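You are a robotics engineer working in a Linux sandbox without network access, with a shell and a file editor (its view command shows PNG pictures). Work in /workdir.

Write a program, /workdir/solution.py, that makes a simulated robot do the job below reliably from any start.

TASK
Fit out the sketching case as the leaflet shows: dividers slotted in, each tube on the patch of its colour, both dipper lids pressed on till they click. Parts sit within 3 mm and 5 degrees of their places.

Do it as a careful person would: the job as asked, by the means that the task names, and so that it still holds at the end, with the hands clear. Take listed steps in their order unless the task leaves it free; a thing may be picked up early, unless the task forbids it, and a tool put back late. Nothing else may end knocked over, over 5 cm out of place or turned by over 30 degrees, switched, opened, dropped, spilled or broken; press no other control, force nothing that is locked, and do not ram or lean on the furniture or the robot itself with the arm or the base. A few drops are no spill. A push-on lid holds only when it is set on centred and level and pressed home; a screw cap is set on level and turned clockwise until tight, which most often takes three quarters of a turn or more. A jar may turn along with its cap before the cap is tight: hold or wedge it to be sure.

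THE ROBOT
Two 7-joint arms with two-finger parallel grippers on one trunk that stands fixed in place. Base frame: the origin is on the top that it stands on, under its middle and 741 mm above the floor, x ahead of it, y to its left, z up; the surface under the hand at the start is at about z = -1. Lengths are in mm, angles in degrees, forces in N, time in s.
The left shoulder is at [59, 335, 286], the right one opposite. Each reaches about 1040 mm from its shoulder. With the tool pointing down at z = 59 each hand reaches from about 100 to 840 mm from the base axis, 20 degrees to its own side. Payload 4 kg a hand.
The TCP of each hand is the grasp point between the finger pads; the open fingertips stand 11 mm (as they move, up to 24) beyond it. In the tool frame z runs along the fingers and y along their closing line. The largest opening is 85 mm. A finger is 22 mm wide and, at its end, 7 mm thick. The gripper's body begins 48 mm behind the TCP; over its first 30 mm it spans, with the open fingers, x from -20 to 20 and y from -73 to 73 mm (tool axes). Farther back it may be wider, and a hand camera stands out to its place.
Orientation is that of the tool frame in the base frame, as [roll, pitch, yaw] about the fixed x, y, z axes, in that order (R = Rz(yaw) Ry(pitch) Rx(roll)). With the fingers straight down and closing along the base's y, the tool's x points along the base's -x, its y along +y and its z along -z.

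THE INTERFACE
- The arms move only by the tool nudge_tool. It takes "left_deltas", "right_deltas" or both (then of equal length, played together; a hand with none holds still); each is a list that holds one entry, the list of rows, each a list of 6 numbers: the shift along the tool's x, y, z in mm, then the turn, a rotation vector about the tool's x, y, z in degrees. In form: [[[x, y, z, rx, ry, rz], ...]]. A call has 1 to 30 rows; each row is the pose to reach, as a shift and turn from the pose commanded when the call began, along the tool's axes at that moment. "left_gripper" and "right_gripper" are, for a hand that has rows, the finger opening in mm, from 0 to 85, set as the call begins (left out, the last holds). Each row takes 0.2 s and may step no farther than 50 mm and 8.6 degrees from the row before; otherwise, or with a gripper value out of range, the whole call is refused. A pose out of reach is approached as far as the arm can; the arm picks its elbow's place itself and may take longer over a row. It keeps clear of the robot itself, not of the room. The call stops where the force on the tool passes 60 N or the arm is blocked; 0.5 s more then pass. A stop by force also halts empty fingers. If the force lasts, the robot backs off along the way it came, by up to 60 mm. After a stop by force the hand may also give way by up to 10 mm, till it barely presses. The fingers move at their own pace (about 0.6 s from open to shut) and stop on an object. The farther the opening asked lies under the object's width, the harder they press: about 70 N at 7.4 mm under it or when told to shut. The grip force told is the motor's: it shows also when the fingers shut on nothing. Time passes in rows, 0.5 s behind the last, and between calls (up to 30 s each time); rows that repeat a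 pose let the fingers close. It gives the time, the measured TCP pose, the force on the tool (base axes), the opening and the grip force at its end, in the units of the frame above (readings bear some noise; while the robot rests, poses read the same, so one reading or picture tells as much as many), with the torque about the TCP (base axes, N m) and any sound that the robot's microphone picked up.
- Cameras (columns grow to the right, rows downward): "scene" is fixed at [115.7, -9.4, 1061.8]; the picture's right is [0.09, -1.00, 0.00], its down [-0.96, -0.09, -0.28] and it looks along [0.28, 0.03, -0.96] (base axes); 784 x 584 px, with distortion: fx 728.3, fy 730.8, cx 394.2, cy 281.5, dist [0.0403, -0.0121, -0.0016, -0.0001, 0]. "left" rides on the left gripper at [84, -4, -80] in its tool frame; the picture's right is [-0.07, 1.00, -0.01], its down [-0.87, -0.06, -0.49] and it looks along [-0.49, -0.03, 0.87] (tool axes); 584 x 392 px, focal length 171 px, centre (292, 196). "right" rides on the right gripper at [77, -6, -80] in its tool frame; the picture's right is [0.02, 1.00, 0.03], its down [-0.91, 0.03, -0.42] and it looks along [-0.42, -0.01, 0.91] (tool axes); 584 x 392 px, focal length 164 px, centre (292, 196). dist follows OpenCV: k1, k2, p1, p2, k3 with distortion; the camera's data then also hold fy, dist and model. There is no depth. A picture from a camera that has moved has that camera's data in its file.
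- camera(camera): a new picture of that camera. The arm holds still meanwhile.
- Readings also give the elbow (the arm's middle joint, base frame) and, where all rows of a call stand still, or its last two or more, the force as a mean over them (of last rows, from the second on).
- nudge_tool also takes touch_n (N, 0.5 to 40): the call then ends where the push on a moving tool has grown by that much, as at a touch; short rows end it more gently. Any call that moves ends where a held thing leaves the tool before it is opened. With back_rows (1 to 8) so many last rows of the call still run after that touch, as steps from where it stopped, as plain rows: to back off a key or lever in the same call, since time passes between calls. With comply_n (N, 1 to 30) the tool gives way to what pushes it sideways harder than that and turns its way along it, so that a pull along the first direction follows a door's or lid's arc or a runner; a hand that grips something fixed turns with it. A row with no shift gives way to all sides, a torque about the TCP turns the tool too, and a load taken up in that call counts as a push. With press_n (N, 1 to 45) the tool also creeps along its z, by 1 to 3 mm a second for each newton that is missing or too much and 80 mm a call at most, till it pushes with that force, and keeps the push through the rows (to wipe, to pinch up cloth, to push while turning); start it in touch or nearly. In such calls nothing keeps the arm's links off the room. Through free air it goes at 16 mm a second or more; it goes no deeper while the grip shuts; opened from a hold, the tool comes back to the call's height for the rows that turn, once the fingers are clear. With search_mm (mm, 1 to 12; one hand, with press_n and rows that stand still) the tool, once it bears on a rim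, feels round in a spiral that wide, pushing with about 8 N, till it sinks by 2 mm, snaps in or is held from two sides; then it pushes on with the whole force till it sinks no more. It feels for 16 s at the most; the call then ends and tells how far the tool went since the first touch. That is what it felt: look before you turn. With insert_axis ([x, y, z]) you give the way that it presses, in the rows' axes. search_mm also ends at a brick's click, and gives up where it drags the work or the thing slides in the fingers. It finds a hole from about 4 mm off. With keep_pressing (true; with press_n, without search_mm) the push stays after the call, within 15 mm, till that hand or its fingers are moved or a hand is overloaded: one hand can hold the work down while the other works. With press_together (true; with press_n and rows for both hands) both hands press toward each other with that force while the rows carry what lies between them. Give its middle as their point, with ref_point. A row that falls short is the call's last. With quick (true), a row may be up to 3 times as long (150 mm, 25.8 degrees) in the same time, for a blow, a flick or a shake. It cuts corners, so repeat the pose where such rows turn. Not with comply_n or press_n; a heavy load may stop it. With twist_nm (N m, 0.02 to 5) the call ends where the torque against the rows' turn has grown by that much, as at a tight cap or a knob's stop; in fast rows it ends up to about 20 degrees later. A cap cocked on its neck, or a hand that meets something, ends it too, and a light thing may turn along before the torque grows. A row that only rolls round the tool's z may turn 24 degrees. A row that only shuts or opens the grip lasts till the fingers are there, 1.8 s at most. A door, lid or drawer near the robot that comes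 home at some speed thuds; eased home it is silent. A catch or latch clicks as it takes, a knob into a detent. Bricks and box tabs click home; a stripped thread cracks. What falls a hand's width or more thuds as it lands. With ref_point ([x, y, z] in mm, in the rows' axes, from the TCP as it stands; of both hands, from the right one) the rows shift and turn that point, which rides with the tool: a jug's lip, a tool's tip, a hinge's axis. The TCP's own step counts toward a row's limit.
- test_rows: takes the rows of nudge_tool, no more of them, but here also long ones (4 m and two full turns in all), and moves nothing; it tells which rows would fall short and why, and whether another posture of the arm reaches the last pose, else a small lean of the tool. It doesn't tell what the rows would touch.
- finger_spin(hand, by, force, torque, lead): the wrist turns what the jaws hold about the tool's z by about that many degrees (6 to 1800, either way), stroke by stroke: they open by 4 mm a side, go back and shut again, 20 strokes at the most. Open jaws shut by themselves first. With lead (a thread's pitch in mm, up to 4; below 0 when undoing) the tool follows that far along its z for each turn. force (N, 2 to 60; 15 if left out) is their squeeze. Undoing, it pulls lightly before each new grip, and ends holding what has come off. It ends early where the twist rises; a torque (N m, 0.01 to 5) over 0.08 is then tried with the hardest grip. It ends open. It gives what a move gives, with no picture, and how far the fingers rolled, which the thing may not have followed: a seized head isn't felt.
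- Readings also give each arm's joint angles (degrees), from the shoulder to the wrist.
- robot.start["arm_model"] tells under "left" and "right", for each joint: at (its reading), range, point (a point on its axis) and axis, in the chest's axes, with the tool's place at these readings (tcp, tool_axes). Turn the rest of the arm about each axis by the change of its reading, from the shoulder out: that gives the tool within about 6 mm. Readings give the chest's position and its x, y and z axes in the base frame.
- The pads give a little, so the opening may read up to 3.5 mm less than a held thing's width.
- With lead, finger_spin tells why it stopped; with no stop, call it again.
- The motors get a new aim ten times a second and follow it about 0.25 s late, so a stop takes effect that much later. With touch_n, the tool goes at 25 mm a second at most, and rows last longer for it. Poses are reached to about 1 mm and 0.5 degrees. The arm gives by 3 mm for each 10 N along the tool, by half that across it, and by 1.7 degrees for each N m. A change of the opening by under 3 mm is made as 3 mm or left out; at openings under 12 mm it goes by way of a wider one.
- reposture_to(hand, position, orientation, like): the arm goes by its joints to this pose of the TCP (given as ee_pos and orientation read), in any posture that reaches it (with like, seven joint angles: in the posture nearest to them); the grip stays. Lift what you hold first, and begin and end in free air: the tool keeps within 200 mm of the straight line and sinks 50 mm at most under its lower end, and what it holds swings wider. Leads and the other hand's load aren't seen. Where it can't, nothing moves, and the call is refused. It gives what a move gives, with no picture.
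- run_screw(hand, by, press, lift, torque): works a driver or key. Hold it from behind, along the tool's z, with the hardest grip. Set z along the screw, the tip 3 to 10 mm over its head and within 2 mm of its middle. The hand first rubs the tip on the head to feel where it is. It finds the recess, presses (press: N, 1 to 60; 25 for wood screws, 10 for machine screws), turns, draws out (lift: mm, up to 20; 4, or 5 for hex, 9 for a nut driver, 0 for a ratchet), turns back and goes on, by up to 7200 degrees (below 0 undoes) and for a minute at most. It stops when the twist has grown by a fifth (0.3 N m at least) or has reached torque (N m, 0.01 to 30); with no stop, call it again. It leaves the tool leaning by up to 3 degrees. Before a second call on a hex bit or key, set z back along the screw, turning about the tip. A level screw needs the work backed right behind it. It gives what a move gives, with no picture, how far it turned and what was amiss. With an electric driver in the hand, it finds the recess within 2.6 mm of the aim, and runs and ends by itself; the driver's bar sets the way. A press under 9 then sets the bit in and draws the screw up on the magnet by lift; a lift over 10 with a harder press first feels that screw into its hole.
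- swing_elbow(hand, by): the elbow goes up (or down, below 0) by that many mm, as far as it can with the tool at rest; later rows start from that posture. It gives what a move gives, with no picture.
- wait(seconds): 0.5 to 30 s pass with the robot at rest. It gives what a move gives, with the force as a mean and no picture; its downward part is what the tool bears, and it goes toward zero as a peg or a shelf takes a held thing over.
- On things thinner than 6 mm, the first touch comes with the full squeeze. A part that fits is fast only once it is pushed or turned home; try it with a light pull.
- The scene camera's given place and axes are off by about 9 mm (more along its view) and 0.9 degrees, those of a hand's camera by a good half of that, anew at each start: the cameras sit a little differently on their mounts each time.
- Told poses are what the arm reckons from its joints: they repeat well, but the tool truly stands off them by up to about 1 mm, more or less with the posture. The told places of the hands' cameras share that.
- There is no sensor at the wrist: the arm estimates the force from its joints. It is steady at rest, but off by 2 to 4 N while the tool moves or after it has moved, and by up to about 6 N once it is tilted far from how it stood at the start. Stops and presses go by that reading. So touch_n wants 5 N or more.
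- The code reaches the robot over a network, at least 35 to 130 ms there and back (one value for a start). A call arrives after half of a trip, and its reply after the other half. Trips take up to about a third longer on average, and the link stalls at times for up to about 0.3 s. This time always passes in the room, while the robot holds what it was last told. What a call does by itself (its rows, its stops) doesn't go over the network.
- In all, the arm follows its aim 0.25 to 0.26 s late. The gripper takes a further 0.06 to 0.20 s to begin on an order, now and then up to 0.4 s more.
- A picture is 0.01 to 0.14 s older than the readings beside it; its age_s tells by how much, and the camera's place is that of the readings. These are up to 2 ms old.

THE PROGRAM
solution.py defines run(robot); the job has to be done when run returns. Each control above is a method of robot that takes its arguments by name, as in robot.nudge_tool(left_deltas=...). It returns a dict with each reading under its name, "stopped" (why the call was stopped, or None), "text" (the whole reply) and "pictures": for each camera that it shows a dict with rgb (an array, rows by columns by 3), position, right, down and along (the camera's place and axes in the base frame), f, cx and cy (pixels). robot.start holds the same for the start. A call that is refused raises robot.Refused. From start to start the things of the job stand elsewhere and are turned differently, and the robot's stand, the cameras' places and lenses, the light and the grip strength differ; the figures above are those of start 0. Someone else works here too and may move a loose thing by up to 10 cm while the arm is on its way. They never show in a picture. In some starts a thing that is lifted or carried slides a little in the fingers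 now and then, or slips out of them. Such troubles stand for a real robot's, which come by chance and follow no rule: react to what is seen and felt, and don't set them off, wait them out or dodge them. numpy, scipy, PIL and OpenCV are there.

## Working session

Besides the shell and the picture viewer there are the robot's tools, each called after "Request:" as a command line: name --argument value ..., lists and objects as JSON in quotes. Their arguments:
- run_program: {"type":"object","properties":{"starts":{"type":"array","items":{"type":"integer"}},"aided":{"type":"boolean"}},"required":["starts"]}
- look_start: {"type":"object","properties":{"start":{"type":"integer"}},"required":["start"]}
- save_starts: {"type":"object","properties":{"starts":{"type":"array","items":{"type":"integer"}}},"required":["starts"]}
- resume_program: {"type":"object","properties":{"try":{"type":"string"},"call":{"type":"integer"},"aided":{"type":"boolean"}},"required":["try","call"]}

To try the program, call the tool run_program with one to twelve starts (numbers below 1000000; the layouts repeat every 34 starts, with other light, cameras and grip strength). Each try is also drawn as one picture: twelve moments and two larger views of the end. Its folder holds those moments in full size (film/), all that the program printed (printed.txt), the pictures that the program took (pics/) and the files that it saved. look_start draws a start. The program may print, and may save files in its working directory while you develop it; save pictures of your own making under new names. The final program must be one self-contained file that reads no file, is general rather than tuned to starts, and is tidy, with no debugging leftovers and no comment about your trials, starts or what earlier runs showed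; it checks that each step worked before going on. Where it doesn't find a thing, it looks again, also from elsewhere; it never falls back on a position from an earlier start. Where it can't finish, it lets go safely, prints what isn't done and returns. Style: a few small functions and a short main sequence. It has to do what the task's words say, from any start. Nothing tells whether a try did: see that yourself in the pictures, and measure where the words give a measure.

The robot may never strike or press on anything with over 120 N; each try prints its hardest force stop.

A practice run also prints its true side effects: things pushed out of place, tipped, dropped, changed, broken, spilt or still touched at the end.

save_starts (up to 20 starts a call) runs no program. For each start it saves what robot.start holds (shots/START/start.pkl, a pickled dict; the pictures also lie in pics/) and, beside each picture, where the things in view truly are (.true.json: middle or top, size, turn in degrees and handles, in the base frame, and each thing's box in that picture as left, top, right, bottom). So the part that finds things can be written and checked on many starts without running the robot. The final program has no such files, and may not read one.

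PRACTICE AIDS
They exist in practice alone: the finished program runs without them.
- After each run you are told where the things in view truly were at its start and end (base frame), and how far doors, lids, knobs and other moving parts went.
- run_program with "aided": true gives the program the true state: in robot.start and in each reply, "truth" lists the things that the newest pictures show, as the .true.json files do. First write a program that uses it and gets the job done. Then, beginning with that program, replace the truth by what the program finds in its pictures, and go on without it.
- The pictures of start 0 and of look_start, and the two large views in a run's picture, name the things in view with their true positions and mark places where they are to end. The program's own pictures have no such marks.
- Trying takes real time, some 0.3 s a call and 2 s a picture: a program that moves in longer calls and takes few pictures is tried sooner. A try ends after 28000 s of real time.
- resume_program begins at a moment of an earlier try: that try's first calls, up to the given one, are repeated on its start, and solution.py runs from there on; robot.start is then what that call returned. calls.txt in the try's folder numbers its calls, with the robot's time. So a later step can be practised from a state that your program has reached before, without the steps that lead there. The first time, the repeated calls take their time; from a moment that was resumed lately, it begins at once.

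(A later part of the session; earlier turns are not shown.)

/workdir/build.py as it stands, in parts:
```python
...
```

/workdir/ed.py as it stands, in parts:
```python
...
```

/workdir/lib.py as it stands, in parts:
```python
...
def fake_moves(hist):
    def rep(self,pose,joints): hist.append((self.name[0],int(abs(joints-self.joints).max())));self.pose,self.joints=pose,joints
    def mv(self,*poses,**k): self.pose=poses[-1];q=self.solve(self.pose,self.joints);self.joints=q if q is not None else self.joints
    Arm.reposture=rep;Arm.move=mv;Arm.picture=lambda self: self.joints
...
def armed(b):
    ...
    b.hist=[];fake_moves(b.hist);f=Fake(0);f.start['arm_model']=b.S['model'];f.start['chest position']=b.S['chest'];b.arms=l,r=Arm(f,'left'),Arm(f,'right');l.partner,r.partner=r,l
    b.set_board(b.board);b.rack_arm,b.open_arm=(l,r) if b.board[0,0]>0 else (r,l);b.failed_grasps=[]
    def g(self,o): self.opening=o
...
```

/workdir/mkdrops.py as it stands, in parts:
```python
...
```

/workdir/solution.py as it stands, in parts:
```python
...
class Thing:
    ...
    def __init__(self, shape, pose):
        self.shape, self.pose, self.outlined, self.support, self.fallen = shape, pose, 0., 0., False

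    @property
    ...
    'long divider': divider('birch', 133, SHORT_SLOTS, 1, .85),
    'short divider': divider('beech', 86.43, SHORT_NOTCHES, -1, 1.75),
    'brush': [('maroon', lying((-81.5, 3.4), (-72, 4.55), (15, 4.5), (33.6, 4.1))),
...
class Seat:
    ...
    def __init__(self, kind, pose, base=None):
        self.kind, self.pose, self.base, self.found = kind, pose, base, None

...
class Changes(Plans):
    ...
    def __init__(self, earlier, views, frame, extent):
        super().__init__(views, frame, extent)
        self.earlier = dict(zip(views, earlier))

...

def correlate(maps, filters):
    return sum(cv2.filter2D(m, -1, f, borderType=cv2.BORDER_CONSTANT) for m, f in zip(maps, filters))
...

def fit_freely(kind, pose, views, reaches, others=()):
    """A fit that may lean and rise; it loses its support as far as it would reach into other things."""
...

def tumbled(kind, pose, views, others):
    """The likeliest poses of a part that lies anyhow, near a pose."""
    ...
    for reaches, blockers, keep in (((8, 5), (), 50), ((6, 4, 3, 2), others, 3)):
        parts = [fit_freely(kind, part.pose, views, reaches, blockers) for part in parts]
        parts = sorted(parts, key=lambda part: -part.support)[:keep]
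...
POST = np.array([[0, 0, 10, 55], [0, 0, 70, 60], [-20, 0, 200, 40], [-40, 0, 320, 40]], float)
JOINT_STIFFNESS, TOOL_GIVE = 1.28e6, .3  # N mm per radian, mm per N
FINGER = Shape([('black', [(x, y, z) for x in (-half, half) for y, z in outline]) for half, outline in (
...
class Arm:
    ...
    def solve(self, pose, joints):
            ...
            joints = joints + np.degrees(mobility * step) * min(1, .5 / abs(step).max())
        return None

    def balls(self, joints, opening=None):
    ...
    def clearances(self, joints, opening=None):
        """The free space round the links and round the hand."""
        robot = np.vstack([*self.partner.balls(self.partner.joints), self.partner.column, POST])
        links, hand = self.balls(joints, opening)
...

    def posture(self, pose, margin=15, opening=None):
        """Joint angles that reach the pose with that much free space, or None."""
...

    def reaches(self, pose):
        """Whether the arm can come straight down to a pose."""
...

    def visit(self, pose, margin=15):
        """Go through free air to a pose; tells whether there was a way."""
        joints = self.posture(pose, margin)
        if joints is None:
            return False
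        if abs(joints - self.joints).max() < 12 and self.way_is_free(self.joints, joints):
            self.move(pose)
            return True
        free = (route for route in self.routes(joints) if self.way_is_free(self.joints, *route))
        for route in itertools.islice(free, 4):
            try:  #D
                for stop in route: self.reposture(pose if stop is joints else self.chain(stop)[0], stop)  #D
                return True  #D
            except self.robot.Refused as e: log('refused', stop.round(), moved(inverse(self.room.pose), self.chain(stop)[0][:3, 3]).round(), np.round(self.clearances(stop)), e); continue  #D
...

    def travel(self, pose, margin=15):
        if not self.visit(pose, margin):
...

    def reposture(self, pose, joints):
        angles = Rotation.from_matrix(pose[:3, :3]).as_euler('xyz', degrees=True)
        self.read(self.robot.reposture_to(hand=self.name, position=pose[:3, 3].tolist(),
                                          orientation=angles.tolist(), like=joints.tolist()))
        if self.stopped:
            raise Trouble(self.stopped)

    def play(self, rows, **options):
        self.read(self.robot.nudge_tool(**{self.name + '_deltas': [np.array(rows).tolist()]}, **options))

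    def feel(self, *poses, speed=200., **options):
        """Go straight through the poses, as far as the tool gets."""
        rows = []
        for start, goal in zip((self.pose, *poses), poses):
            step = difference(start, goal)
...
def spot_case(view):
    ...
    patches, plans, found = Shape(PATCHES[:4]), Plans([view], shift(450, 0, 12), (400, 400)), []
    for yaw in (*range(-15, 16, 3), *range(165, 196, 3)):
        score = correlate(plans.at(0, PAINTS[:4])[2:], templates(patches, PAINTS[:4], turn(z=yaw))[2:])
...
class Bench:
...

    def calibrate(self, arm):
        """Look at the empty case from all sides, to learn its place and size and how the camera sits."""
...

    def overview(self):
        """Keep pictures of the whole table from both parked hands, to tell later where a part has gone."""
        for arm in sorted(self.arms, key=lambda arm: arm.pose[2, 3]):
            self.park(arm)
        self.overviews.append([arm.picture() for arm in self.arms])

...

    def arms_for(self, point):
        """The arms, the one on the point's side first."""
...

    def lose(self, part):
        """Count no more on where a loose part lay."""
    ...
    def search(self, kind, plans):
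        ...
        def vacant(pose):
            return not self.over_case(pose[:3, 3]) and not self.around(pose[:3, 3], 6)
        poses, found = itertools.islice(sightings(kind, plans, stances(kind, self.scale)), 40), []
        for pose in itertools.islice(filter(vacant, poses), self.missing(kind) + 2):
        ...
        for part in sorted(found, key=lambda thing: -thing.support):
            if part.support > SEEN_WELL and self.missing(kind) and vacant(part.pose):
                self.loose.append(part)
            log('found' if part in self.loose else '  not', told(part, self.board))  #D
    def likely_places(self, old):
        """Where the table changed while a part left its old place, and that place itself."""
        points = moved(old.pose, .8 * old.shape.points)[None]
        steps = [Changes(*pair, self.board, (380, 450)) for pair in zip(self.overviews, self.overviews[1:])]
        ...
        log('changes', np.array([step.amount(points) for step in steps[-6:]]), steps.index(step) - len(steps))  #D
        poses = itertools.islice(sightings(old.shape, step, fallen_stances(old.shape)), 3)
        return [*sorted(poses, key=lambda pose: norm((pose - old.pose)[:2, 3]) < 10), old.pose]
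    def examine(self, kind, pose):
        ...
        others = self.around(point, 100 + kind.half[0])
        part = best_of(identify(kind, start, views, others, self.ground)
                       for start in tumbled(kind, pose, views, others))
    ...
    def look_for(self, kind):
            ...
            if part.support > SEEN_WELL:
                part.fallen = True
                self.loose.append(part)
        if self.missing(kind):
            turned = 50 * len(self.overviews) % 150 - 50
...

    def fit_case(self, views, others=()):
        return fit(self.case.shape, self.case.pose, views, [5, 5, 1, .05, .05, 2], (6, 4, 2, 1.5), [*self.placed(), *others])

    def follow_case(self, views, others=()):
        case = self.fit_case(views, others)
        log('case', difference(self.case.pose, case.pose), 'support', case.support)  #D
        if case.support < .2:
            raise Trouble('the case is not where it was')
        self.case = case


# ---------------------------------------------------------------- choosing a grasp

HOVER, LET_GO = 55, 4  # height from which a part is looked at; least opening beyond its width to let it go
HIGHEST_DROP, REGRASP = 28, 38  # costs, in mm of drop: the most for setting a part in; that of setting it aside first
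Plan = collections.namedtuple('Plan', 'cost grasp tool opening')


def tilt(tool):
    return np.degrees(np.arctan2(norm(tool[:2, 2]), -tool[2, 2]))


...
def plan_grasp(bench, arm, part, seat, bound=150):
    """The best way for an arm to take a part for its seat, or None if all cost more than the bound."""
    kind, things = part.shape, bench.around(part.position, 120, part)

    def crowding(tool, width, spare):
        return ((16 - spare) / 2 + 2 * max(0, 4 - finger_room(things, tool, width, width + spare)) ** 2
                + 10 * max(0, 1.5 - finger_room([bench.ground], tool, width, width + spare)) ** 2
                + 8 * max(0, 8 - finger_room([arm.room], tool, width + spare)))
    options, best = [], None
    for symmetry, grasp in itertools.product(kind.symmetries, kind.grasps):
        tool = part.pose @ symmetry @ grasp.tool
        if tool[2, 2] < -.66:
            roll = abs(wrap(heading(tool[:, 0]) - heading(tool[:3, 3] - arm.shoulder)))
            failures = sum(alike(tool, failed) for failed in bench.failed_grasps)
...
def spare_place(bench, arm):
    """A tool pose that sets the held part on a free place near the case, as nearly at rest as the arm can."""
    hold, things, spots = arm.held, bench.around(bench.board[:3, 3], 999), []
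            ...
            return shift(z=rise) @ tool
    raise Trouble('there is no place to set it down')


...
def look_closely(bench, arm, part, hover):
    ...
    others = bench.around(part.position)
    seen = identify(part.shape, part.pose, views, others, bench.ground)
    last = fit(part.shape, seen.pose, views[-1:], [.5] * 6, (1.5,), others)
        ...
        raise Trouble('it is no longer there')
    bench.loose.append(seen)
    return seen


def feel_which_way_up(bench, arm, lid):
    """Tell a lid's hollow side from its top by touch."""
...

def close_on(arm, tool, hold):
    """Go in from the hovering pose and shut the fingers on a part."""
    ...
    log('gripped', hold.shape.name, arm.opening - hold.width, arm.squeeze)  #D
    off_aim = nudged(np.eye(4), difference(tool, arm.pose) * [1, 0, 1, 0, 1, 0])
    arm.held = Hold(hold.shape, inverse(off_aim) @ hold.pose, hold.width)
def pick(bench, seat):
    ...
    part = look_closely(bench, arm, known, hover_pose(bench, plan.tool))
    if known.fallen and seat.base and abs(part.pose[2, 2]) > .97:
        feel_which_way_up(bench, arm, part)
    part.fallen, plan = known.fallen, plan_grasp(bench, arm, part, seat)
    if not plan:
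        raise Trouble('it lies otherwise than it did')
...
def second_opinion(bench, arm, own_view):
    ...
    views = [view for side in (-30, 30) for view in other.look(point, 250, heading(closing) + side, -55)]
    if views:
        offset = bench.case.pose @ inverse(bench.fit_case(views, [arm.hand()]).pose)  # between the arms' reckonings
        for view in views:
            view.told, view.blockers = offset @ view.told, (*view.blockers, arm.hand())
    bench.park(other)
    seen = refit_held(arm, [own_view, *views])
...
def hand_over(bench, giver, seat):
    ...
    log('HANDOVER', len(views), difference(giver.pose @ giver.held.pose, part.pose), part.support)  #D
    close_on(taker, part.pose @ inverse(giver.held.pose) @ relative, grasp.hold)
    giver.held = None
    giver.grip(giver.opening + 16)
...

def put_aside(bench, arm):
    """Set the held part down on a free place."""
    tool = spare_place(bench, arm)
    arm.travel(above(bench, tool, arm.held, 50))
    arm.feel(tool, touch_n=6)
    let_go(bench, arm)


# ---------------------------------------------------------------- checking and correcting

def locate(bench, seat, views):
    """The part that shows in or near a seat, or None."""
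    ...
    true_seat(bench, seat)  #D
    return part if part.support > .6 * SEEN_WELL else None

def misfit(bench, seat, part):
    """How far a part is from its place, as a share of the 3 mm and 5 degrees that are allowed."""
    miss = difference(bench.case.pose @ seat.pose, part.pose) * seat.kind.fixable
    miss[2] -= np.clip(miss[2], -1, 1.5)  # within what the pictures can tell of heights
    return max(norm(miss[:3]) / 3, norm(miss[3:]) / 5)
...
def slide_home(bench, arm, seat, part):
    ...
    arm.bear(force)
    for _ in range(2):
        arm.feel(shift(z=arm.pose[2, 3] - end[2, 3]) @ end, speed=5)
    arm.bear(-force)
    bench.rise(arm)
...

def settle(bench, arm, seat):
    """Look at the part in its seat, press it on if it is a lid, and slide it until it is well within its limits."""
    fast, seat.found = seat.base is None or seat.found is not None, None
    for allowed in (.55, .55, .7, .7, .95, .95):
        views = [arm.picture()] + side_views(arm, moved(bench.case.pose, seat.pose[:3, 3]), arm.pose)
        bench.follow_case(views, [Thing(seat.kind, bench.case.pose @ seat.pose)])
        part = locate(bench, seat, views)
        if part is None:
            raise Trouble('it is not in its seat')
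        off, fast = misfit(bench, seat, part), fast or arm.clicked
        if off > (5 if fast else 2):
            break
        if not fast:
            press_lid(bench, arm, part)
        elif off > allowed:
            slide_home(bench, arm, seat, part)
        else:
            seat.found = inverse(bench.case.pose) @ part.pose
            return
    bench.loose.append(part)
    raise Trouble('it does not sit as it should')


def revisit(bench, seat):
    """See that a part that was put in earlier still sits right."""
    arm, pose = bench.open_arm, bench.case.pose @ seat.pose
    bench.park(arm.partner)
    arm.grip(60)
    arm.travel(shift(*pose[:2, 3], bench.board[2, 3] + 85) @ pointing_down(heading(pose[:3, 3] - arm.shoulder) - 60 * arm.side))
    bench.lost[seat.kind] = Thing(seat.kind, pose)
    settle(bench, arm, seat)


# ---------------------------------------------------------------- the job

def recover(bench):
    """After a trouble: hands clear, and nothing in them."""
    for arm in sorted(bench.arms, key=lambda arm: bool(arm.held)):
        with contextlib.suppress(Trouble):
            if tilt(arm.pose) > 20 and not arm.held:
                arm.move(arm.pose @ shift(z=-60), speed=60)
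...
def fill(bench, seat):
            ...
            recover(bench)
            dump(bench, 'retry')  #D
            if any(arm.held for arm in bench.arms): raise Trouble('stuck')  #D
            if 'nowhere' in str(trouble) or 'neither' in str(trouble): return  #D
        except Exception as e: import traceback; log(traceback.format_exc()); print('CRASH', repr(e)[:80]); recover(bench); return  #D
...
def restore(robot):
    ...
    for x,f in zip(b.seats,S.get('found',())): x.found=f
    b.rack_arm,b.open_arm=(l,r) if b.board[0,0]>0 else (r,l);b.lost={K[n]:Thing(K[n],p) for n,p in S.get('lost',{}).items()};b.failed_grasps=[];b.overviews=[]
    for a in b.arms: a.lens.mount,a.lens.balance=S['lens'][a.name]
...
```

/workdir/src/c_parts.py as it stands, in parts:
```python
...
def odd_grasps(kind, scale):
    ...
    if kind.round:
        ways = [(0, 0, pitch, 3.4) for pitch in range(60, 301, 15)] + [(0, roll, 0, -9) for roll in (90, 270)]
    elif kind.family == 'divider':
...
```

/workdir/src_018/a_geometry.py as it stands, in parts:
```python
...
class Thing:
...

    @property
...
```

View /workdir/v/s.png

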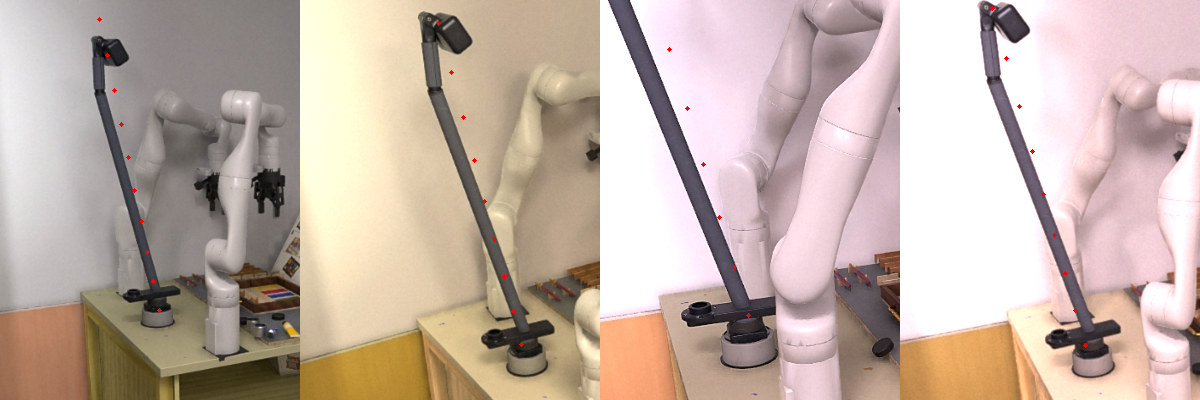

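```bash
cd /workdir && python3 - <<'E'
from ed import *
# arms
cut('e_arm',"POST = ","JOINT_STIFFNESS","MAST = np.array([[0, 0, 10, 55], [30, 0, 70, 60], *([20 - z / 4, 0, z, 45] for z in range(130, 900, 50))])\n")
sub('e_arm',"self.partner.column, POST]","self.partner.column, MAST]")
cut('e_arm',"    def posture(","    def reaches",'''    def postures(self, pose, margin, opening=None):
        """Joint angles that reach the pose with that much free space round the hand, the best first."""
        azimuth = heading(moved(pose, WRIST[0, :3]) - self.shoulder)
        upright = turn(*swing(pose[:3, 2], -UP)) @ pose
        roll, cramped = self.side * wrap(azimuth - heading(upright[:, 0])), []
        for twist in (0, 15, -20, 35, -40, 55):
            joints = self.solve(pose, np.array([-self.side * azimuth - .8 * twist, 35, twist, 100, 0, 45, roll]))
            if joints is not None:
                links, hand = self.clearances(joints, opening)
                if hand < margin:
                    return
                if links > 35:
                    yield joints
                elif links > 5:
                    cramped.append((-links, joints))
        yield from (joints for _, joints in cheapest(cramped))

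    def posture(self, pose, margin=15, opening=None):
        return next(self.postures(pose, margin, opening), None)

''')
cut('e_arm',"    def visit(","    def travel",'''    def visit(self, pose, margin=15):
        """Go through free air to a pose; tells whether there was a way."""
        for joints in itertools.islice(self.postures(pose, margin), 3):
            if abs(joints - self.joints).max() < 12 and self.way_is_free(self.joints, joints):
                self.move(pose)
                return True
            free = (route for route in self.routes(joints) if self.way_is_free(self.joints, *route))
            for route in itertools.islice(free, 3):
                if all(self.reposture(pose if stop is joints else self.chain(stop)[0], stop) for stop in route):
                    return True
        return False

''')
cut('e_arm',"    def reposture(","    def play",'''    def reposture(self, pose, joints):
        """Go by the joints to a pose; tells whether the robot agreed to."""
        angles = Rotation.from_matrix(pose[:3, :3]).as_euler('xyz', degrees=True)
        try:
            self.read(self.robot.reposture_to(hand=self.name, position=pose[:3, 3].tolist(),
                                              orientation=angles.tolist(), like=joints.tolist()))
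        except self.robot.Refused:
            log('refused', joints.round(), moved(inverse(self.room.pose), pose[:3, 3]).round(), np.round(self.clearances(joints)))  #D
            return False
        if self.stopped:
            raise Trouble(self.stopped)
        return True

''')
sub('a_geometry',"        self.shape, self.pose, self.outlined, self.support, self.fallen = shape, pose, 0., 0., False\n","        self.shape, self.pose, self.outlined, self.support = shape, pose, 0., 0.\n        self.fallen, self.last_seen = False, 0\n")
# search
cut('d_search',"        self.earlier = dict","def correlate",'''        self.earlier = {view: (old, view.rgb.mean((0, 1)) / old.rgb.mean((0, 1))) for view, old in zip(views, earlier)}

    def change(self, view, points):
        old, gain = self.earlier[view]
        return view.shows(points) - gain * old.shows(points)

    def amount(self, points):
        return sum(norm(self.change(view, points)).mean() for view in self.views)

    def maps(self, view, points, colours):
        change, rgb = self.change(view, points), view.shows(points)
        return edge_field(change, 10) + [ramp(norm(change), 8, 30) * (.5 + .5 * likeness(rgb, colour)) for colour in colours]


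''')
cut('d_search',"def fit_freely","def tumbled",'''def fit_among(kind, pose, views, reaches, others, leeway=(8, 8, 6, 12, 12, 10)):
    """A fit that loses its support as far as the part would reach into other things."""
    part = fit(kind, pose, views, kind.fixable * leeway, reaches, others)
    points = moved(part.pose, kind.points)
    part.support *= ramp(min([thing.distance(points).min() for thing in others], default=0), -7, -2)
    return part


def identify(kind, pose, views, others, ground=None):
    """The best fit of a part near a pose; one that rests on the ground, else at the pose's height, is preferred."""
    def resting_near(start):
        start = settled(kind, start, ground) if ground else start
        return fit_among(kind, start, views, (4, 3, 2, 1.5), others, (8, 8, .7, .5, .5, 10))
    pivot = moved(pose, [0, 0, kind.half[2] * kind.round])
    steps = [(0, 0, 0), *box([-3.5, 3.5], [-3.5, 3.5], [0])]
    leans = [(0, 0, 0)] + [side * pose[:3, k] * min(20, 900 / kind.half[1 - k]) for k in (0, 1) for side in (-1, 1)]
    resting = resting_near(best_of(resting_near(shift(*step) @ pose) for step in steps).pose)
    leaning = [fit_among(kind, about(pivot, lean) @ pose, views, (7, 5, 3, 2), others) for lean in leans]
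    free = fit_among(kind, best_of([resting] + leaning).pose, views, (3, 2, 2, 1.5), others)
    STATE['both'] = np.array([resting.support, free.support])  #D
    ends = box([-1, 1], [0], [0]) * kind.half
    only_rolled = not kind.round and norm(moved(free.pose - resting.pose, ends)).max() < 4
    if only_rolled and (ground or kind.family == 'tube'):  # a slim part's roll shows poorly in its outline
        needed = .6
    else:
        needed = 1.05 if kind.half[0] > 60 else .9 if ground else .75
    part = resting if resting.support > needed * free.support else free
    if kind.family == 'divider' and ground:
        ways = [part.pose @ turn(*half_turn) for half_turn in 180 * np.eye(4)[:, :3]]
        way = max(ways, key=lambda way: notch_contrast(kind, way, views))
        part = resting_near(way) if part is resting else fit_among(kind, way, views, (3, 2, 1.5), others)
    return part


''')
sub('d_search',"[fit_freely(kind, part.pose","[fit_among(kind, part.pose")
# bench
sub('f_bench',"for yaw in (*range(-15, 16, 3), *range(165, 196, 3)):","for yaw in (*range(-24, 25, 3), *range(156, 205, 3)):")
sub('f_bench',"    def arms_for(",'''    def ground_under(self, point):
        return Thing(self.ground.shape, shift(z=-BOARD * self.scale) @ self.board) if self.over_case(point) else self.ground

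    def arms_for(''')
sub('f_bench',"    def lose(",'''    def note(self, part, fallen=False):
        """Count on where a loose part has just been seen."""
        part.fallen, part.last_seen = fallen, max(0, len(self.overviews) - 1)
        self.loose.append(part)

    def lose(''')
sub('f_bench',"            return not self.over_case(pose[:3, 3]) and not self.around(pose[:3, 3], 6)\n","""            point = pose[:3, 3]
            return not (self.over_case(point) or self.around(point, 6) or self.open_arm.room.distance(point[None]) < -5)
""")
sub('f_bench',"vacant(part.pose):\n                self.loose.append(part)","vacant(part.pose):\n                self.note(part)")
sub('f_bench',"                part.fallen = True\n                self.loose.append(part)\n","                self.note(part, fallen=True)\n")
cut('f_bench',"        points = moved(old.pose, .8","        poses = itertools.islice(sightings(old",'''        points, overviews = moved(old.pose, .6 * old.shape.points)[None], self.overviews[old.last_seen:]
        steps = [Changes(*pair, self.board, (380, 450)) for pair in zip(overviews, overviews[1:])]
        step = max(steps, key=lambda step: step.amount(points))
        log('changes', np.array([step.amount(points) for step in steps]).round())  #D
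''')
sub('f_bench',"identify(kind, start, views, others, self.ground)","identify(kind, start, views, others, self.ground_under(point))")
cut('f_bench',"    def fit_case",None,'''    def follow_case(self, views, others=()):
        """See where the case stands now."""
        def case_near(pose, reaches):
            return fit(self.case.shape, pose, views, [5, 5, 1, .05, .05, 2], reaches, [*self.placed(), *others])
        case = case_near(self.case.pose, (6, 4, 2, 1.5))
        log('case', difference(self.case.pose, case.pose), 'support', case.support)  #D
        if case.support < .4:
            spotted = nudged(self.case.pose, difference(self.case.pose, spot_case(views[0])[1]) * [1, 1, 0, 0, 0, 1])
            starts = [pose @ shift(*step) for pose in (self.case.pose, spotted) for step in box([-12, 0, 12], [-12, 0, 12], [0])]
            elsewhere = best_of(case_near(start, (12, 8, 5, 3, 2, 1.5)) for start in starts)
            log('case elsewhere', difference(self.case.pose, elsewhere.pose), 'support', elsewhere.support)  #D
            case = elsewhere if elsewhere.support > 1.3 * case.support else case
        if case.support < .2:
            raise Trouble('the case is not where it was')
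        self.case = case


''')
# planning
cut('g_planning',"    kind, things = part.shape, bench.around","    options, best = [], None",'''    kind, things = part.shape, bench.around(part.position, 120, part)
    firm = [thing for thing in things if thing not in bench.loose]

    def crowding(tool, width, spare):
        room = finger_room(things, tool, width, width + spare)
        if room < -1 and finger_room(firm, tool, width, width + spare) < -1:
            return np.inf
        return ((16 - spare) / 2 + 2 * max(0, 4 - room) ** 2
                + 10 * max(0, 1.5 - finger_room([bench.ground], tool, width, width + spare)) ** 2
                + 8 * max(0, 8 - finger_room([arm.room], tool, width + spare)))
''')
sub('g_planning',"    raise Trouble('there is no place to set it down')\n","    return None\n")
sub('g_planning',"near the case, as nearly at rest as the arm can.","near the case, as nearly at rest as it can, or None.")
# handling
sub('h_handling',"identify(part.shape, part.pose, views, others, bench.ground)","identify(part.shape, part.pose, views, others, bench.ground_under(part.position))")
sub('h_handling',"    bench.loose.append(seen)\n","    bench.note(seen, part.fallen)\n")
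cut('h_handling',"def feel_which_way_up","def close_on",'''def feel_which_way_up(bench, arm, part):
    """Tell the hollow side of a lid or a dipper from its closed one by touch."""
    upright = part.pose @ turn(x=180 * (part.pose[2, 2] < 0))
    tool = min((upright @ spin @ part.shape.pressing for spin in part.shape.symmetries), key=lambda pose: effort(arm.pose, pose))
    arm.grip(0)
    if arm.visit(shift(z=50) @ tool):
        arm.feel(tool @ shift(z=7), touch_n=5)
        hollow = difference(tool, arm.pose)[2] > 4
        part.pose = upright @ turn(x=180 * (hollow == (part.shape.name == 'lid')))
        log('felt', part.shape.name, difference(tool, arm.pose)[2])  #D
        arm.move(shift(z=50) @ tool, speed=100)


''')
sub('h_handling',"    off_aim = nudged","""    if arm.opening > hold.width + 4:
        arm.grip(arm.opening + LET_GO)
        raise Trouble('the fingers shut on something else')
    off_aim = nudged""")
sub('h_handling',"if known.fallen and seat.base and abs(part.pose[2, 2]) > .97:","if part.fallen and seat.kind.name in ('lid', 'dipper') and abs(part.pose[2, 2]) > .97:")
sub('h_handling',"    part.fallen, plan = known.fallen, plan_grasp(bench, arm, part, seat)\n","    plan = plan_grasp(bench, arm, part, seat)\n")
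cut('h_handling',"    if views:\n        offset","    bench.park(other)",'''    offset = np.eye(4)  # between the two arms' reckonings
    if views and bench.over_case(point):
        case = fit(bench.case.shape, bench.case.pose, views, [1, 1, .7, .05, .05, .2], (2, 1.5), [arm.hand(), *bench.placed()])
        offset = bench.case.pose @ inverse(case.pose)
    for view in views:
        view.told, view.blockers = offset @ view.told, (*view.blockers, arm.hand())
''')
sub('h_handling',"    close_on(taker, part.pose @ inverse(giver.held.pose) @ relative, grasp.hold)\n","    giving = part.pose @ inverse(giver.held.pose) if part.support > SEEN_WELL else giver.pose\n    close_on(taker, giving @ relative, grasp.hold)\n")
cut('h_handling',"def put_aside",None,'''def put_aside(bench, arm):
    """Set the held part down on a free place, or else straight below."""
    tool = spare_place(bench, arm)
    if tool is None or not arm.visit(above(bench, tool, arm.held, 50)):
        tool = above(bench, arm.pose, arm.held, TABLE)
    arm.feel(tool, touch_n=6)
    let_go(bench, arm)


''')
sub('c_parts',"self.kind, self.pose, self.base, self.found = kind, pose, base, None","self.kind, self.pose, self.base, self.found, self.needs_click = kind, pose, base, None, base is not None")
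# job
sub('i_job',"def locate(","SEEN_IN_SEAT = {'long divider': .42, 'lid': .35, 'white tube': .12}  # more support than the empty seat would give\n\n\ndef locate(")
sub('i_job',"part.support > .6 * SEEN_WELL else None","part.support > SEEN_IN_SEAT.get(seat.kind.name, .24) else None")
sub('i_job',"    miss = difference(bench.case.pose @ seat.pose, part.pose) * seat.kind.fixable\n","    misses = [difference(bench.case.pose @ seat.pose, part.pose @ symmetry) for symmetry in seat.kind.symmetries]\n    miss = min(misses, key=norm) * seat.kind.fixable\n")
sub('i_job',"""    for _ in range(2):
        arm.feel(shift(z=arm.pose[2, 3] - end[2, 3]) @ end, speed=5)
""","""    for share in (1, .5):
        arm.feel(nudged(arm.pose, share * difference(arm.pose, shift(z=arm.pose[2, 3] - end[2, 3]) @ end)), speed=5)
""")
cut('i_job',"def settle(",None,'''def settle(bench, arm, seat):
    """Look at the part in its seat, press it on if it is a lid, and slide it until it is well within its limits."""
    seat.found = None
    for allowed in (.55, .55, .7, .7, .9, .9):
        views = [arm.picture()] + side_views(arm, moved(bench.case.pose, seat.pose[:3, 3]), arm.pose)
        bench.follow_case(views, [Thing(seat.kind, bench.case.pose @ seat.pose)])
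        part = locate(bench, seat, views)
        if part is None:
            raise Trouble('it is not in its seat')
        off, seat.needs_click = misfit(bench, seat, part), seat.needs_click and not arm.clicked
        if off > (2 if seat.needs_click else 5):
            break
        if seat.needs_click:
            press_lid(bench, arm, part)
        elif off > allowed:
            slide_home(bench, arm, seat, part)
        else:
            seat.found = inverse(bench.case.pose) @ part.pose
            return
    bench.note(part, fallen=True)
    raise Trouble('it does not sit as it should')


def revisit(bench, seat):
    """Go over a seat that has its part in it already, and see that it sits right."""
    arm, part = bench.open_arm, Thing(seat.kind, bench.case.pose @ seat.pose)
    bench.park(arm.partner)
    arm.grip(60)
    azimuth = heading(part.position - arm.shoulder) - 60 * arm.side
    arm.travel(shift(*part.position[:2], bench.board[2, 3] + 85) @ pointing_down(azimuth))
    bench.note(part)
    bench.lose(part)
    arm.clicked = False
    settle(bench, arm, seat)


def doubtful_seats(bench):
    """Look the whole case over, for parts that are no longer as they were left."""
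    arm, doubtful = bench.open_arm, []
    bench.overview()
    arm.grip(85)
    views = [view for spot in moved(bench.case.pose, box([-70, 50], [-110, 0, 110], [0]))
             for view in arm.look(spot, 175, heading(-bench.case.pose[:, 0]))]
    bench.follow_case(views)
    filled = [seat for seat in bench.seats if seat.found is not None and seat.kind.family != 'divider']
    for seat in filled:
        if not any(other.base is seat for other in filled):
            part = locate(bench, seat, nearest_views(views, moved(bench.case.pose, seat.pose[:3, 3]), 4) or views)
            doubtful += [seat] * (part is None or bool(misfit(bench, seat, part) > .8))
    return doubtful


# ---------------------------------------------------------------- the job

def recover(bench):
    """After a trouble: hands clear, and nothing in them."""
    for arm in 2 * sorted(bench.arms, key=lambda arm: bool(arm.held)):
        with contextlib.suppress(Trouble):
            if not arm.held and norm((arm.pose - arm.partner.pose)[:3, 3]) < 100:
                arm.move(arm.pose @ shift(z=-70), speed=60)
            bench.rise(arm)
            if arm.held:
                check_hold(bench, arm, arm.picture())
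                bench.park(arm.partner)
                put_aside(bench, arm)


def succeeds(bench, step, seat):
    """Try a step for a seat; after a trouble, tell of it and get ready to go on."""
    try:
        step(bench, seat)
    except Trouble as trouble:
        log('TROUBLE', seat.kind.name, trouble); STATE['trouble'] = trouble = str(trouble)[:50]  #D
        print(f'{seat.kind.name}: {trouble}')
        recover(bench)
        dump(bench, 'retry')  #D
        return False
    except Exception as e: import traceback; log(traceback.format_exc()); print('CRASH', repr(e)[:80]); recover(bench)  #D
    return True


def put_in(bench, seat):
    """Take a part for a seat, turn it over if need be, set it in and check it."""
    arm = pick(bench, seat)
    lean = min(tilt(seat.pose @ symmetry @ inverse(arm.held.pose)) for symmetry in seat.kind.symmetries)
    if lean > (60 if seat.kind.round else 32) and seat.kind.family not in ('tube', 'brush'):
        arm = hand_over(bench, arm, seat)
    arm.clicked = False
    place(bench, arm, seat)
    settle(bench, arm, seat)


def fill(bench, seat):
    """One attempt at a seat. A part that lies nearly right in it is by turns pushed home and taken out again."""
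    seat.attempts += 1
    bench.overview()
    if bench.missing(seat.kind):
        bench.look_for(seat.kind)
        if seat.needs_click and not any(bench.over_case(part.position) for part in bench.loose):
            revisit(bench, seat.base)
    inside = [part for part in bench.loose if part.shape is seat.kind and misfit(bench, seat, part) < 5]
    if inside and (seat.attempts % 2 == 0 or seat.base and not seat.needs_click):
        bench.lose(inside[0])
        revisit(bench, seat)
    else:
        put_in(bench, seat)


def next_seat(bench):
    """The first seat of the leaflet that is empty and worth another attempt, or None."""
    return next((seat for seat in bench.seats if seat.found is None and seat.attempts < MOST_ATTEMPTS
                 and (seat.base is None or seat.base.found is not None)), None)


def fill_seats(bench):
    while seat := next_seat(bench):
        if not seat.attempts: dump(bench, seat.kind.name)  #D
        STATE['trouble'] = ''  #D
        succeeds(bench, fill, seat)
        if 'nowhere' in STATE['trouble']: seat.attempts += 3  #D


def run(robot):
    bench = Bench(robot)
    try:
        bench.take_stock()
        fill_seats(bench)
        dump(bench, 'review')  #D
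        for seat in doubtful_seats(bench):
            succeeds(bench, revisit, seat)
        fill_seats(bench)
        bench.park_both()
        dump(bench, 'end')  #D
    except Trouble as trouble:
        print(f'Cannot go on: {trouble}')
        recover(bench)
    undone = [seat.kind.name for seat in bench.seats or leaflet(1) if seat.found is None]
    print('Not done: ' + ', '.join(undone) if undone else 'The case is fitted out.')
''')
sub('i_job',"def succeeds(bench, step, seat):","def attempt(step, bench, seat):")
sub('i_job',"        dump(bench, 'retry')  #D\n        return False\n","        dump(bench, 'retry')  #D\n")
sub('i_job',"recover(bench)  #D\n    return True\n","recover(bench)  #D\n")
sub('i_job',"succeeds(bench, fill, seat)","attempt(fill, bench, seat)")
sub('i_job',"succeeds(bench, revisit, seat)","attempt(revisit, bench, seat)")
sub('i_job',"the job\n\ndef recover","the job\n\nMOST_ATTEMPTS = 8\n\n\ndef recover")
sub('c_parts',"        self.kind, self.pose, self.base, self.found, self.needs_click = kind, pose, base, None, base is not None","        self.kind, self.pose, self.base = kind, pose, base\n        self.found, self.needs_click, self.attempts = None, base is not None, 0")
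cut('f_bench',"    def overview(","        self.overviews.append",'''    def overview(self):
        """Keep pictures of the whole table from both parked hands, to tell later where a part has gone."""
        self.park_both()
''')
sub('f_bench',"    def calibrate(self, arm):",'''    def park_both(self):
        for arm in sorted(self.arms, key=lambda arm: arm.pose[2, 3]):
            self.park(arm)

    def calibrate(self, arm):''')
s=open('lib.py').read().replace("self.pose,self.joints=pose,joints\n","self.pose,self.joints=pose,joints;return True\n").replace("b.failed_grasps=[]","b.failed_grasps=[];b.overviews=[]");open('lib.py','w').write(s)
E
python3 build.py final && python3 -m pyflakes solution.py 2>&1 | head; cat > t30.py <<'E'
from lib import *
b=replay('019_start1');armed(moment(b,250));K=b.K['short divider']
for name,ns,P in (('short divider',[253,255,257,259],shift(52,246,-6)@turn(z=127)),('dipper',[620,622,624,626],shift(-14,114,33))):
    moment(b,ns[0]);K=b.K[name];V=[b.V[n] for n in ns];P=b.board@P;O=b.around(P[:3,3],150)
    p=best_of(identify(K,s,V,O,b.ground_under(P[:3,3])) for s in tumbled(K,P,V,O));print(told(p,b.board));b.loose=[p]
    s=next(s for s in b.seats if s.kind is K and s.found is None)
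    try: _,a,pl=choose(b,s);print(a.name,pl.cost,pl.opening,tilt(pl.tool))
    except Trouble as e: print(e)
moment(b,400);true=b.case.pose.copy();e=[e for e in b.S['seen'] if e['held'] and e['n']>400][1];log=print
for d in ((15,0,0),(0,52,0),(60,-70,12)):
    b.case.pose=true@shift(*d[:2])@turn(z=d[2]);b.follow_case([b.V[e['n']]],[Thing(b.K[e['held'][0]],e['tool']@e['held'][1])]);print(difference(true,b.case.pose))
E
python3 t30.py
```

```text
1743 lines
python3.13: No module named pyflakes
short divider [ 48.6 248.3  -4.7] yaw 127.7 tilt [-55.   71.2] support 0.55
left 113.39919593312301 37.7451021038433 0.05491367808888506
dipper [-23.2  99.7  14.4] yaw 177.2 tilt [175.3  39.5] support 0.42
neither hand can take it
[-0.22 -0.03 -0.11  0.01  0.01 -0.04]
[-0.57 -0.11 -0.08  0.01  0.01  0.02]
[-0.33 -0.02 -0.08  0.01  0.01 -0.05]
```

```bash
cd /workdir && python3 - <<'E'
from ed import *
sub('f_bench',"""identify(kind, start, views, others, self.ground_under(point))
                       for start in tumbled(kind, pose, views, others))""","""identify(kind, start @ turn(y=flip), views, others, self.ground_under(point))
                       for start in tumbled(kind, pose, views, others) for flip in (0, 180))""")
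sub('c_parts',"        ways = [(0, 0, pitch, 3.4) for pitch in range(60, 301, 15)] + [(0, roll, 0, -9) for roll in (90, 270)]\n","""        ways = [(0, 0, pitch, 3.4) for pitch in range(60, 301, 15)]
        ways += [(0, roll, 0, -9) for roll in (90, 270, 180)[:2 + (kind.name == 'dipper')]]
""")
cut('g_planning',"        room = finger_room(things, tool, width, width + spare)","    options, best = [], None",'''        room, floor, wall = (finger_room(near, tool, width, width + spare) for near in (things, [bench.ground], [arm.room]))
        if floor < -3 or room < -1 and finger_room(firm, tool, width, width + spare) < -1:
            return np.inf
        return (16 - spare) / 2 + 2 * max(0, 4 - room) ** 2 + 60 * ramp(floor, 1.5, -1) ** 2 + 8 * max(0, 8 - wall)
''')
E
python3 t30.py | head -4; python3 mkdrops.py 1 5; rm -rf src_022; cp -r src src_022
```

```text
short divider [ 48.6 248.3  -4.7] yaw 127.7 tilt [-55.   71.2] support 0.55
left 111.1646531408343 37.7451021038433 0.05491367808888506
dipper [-23.2  99.7  14.4] yaw 177.2 tilt [175.3  39.5] support 0.42
left 99.2899194265163 54.90334673265715 0.29329502279048547
1845 lines
```

```bash
cd /workdir && cat > t31.py <<'E'
from lib import *
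b=replay('019_start1');ns=[620,622,624,626];moment(b,620);K=b.K['dipper'];V=[b.V[n] for n in ns];P=b.board@shift(-14,114,33);O=b.around(P[:3,3],150);G=b.ground_under(P[:3,3])
print(told(identify(K,b.board@shift(-24.5,98.6,15),V,O,G),b.board),STATE['both'])
for s in tumbled(K,P,V,O):
    for f in (0,180): p=identify(K,s@turn(y=f),V,O,G);print(told(Thing(K,s),b.board),'->',told(p,b.board),STATE['both'],round(p.outlined,2),[round(t.distance(moved(p.pose,K.points)).min(),1) for t in O if t.distance(moved(p.pose,K.points)).min()<0])
E
python3 t31.py | cut -c1-220
```

```text
dipper [-22.5  98.8  16. ] yaw 0.0 tilt [-0.2 -0.2] support 0.66 [0.66 0.63]
dipper [-22.4 101.8  25.3] yaw 178.1 tilt [147.6  13.2] support 0.00 -> dipper [-23.2  99.7  14.4] yaw 177.2 tilt [175.3  39.5] support 0.42 [0.42 0.24] 0.42 [np.float64(-1.9)]
dipper [-22.4 101.8  25.3] yaw 178.1 tilt [147.6  13.2] support 0.00 -> dipper [-22.5  98.6  15.8] yaw -2.8 tilt [ 0.2 -0.1] support 0.64 [0.64 0.65] 0.64 [np.float64(-0.4)]
dipper [-18.4 103.6  33. ] yaw 176.5 tilt [133.7 -24.4] support 0.00 -> dipper [-23.2  99.8  14.4] yaw 178.3 tilt [-172.   -52.5] support 0.41 [0.41 0.21] 0.41 [np.float64(-1.9)]
dipper [-18.4 103.6  33. ] yaw 176.5 tilt [133.7 -24.4] support 0.00 -> dipper [-22.6  97.8  16.1] yaw -1.7 tilt [-0.1  0.2] support 0.61 [0.61 0.61] 0.61 [np.float64(-0.1)]
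dipper [-18.9 104.9  26.9] yaw 155.4 tilt [-154.4   22.2] support 0.00 -> dipper [-23.1  99.7  14.4] yaw 153.8 tilt [-156.2   89.2] support 0.40 [0.4  0.23] 0.4 [np.float64(-1.9)]
dipper [-18.9 104.9  26.9] yaw 155.4 tilt [-154.4   22.2] support 0.00 -> dipper [-22.5  98.9  16. ] yaw -26.2 tilt [ 0.1 -0.1] support 0.65 [0.65 0.64] 0.65 [np.float64(-0.2)]
```

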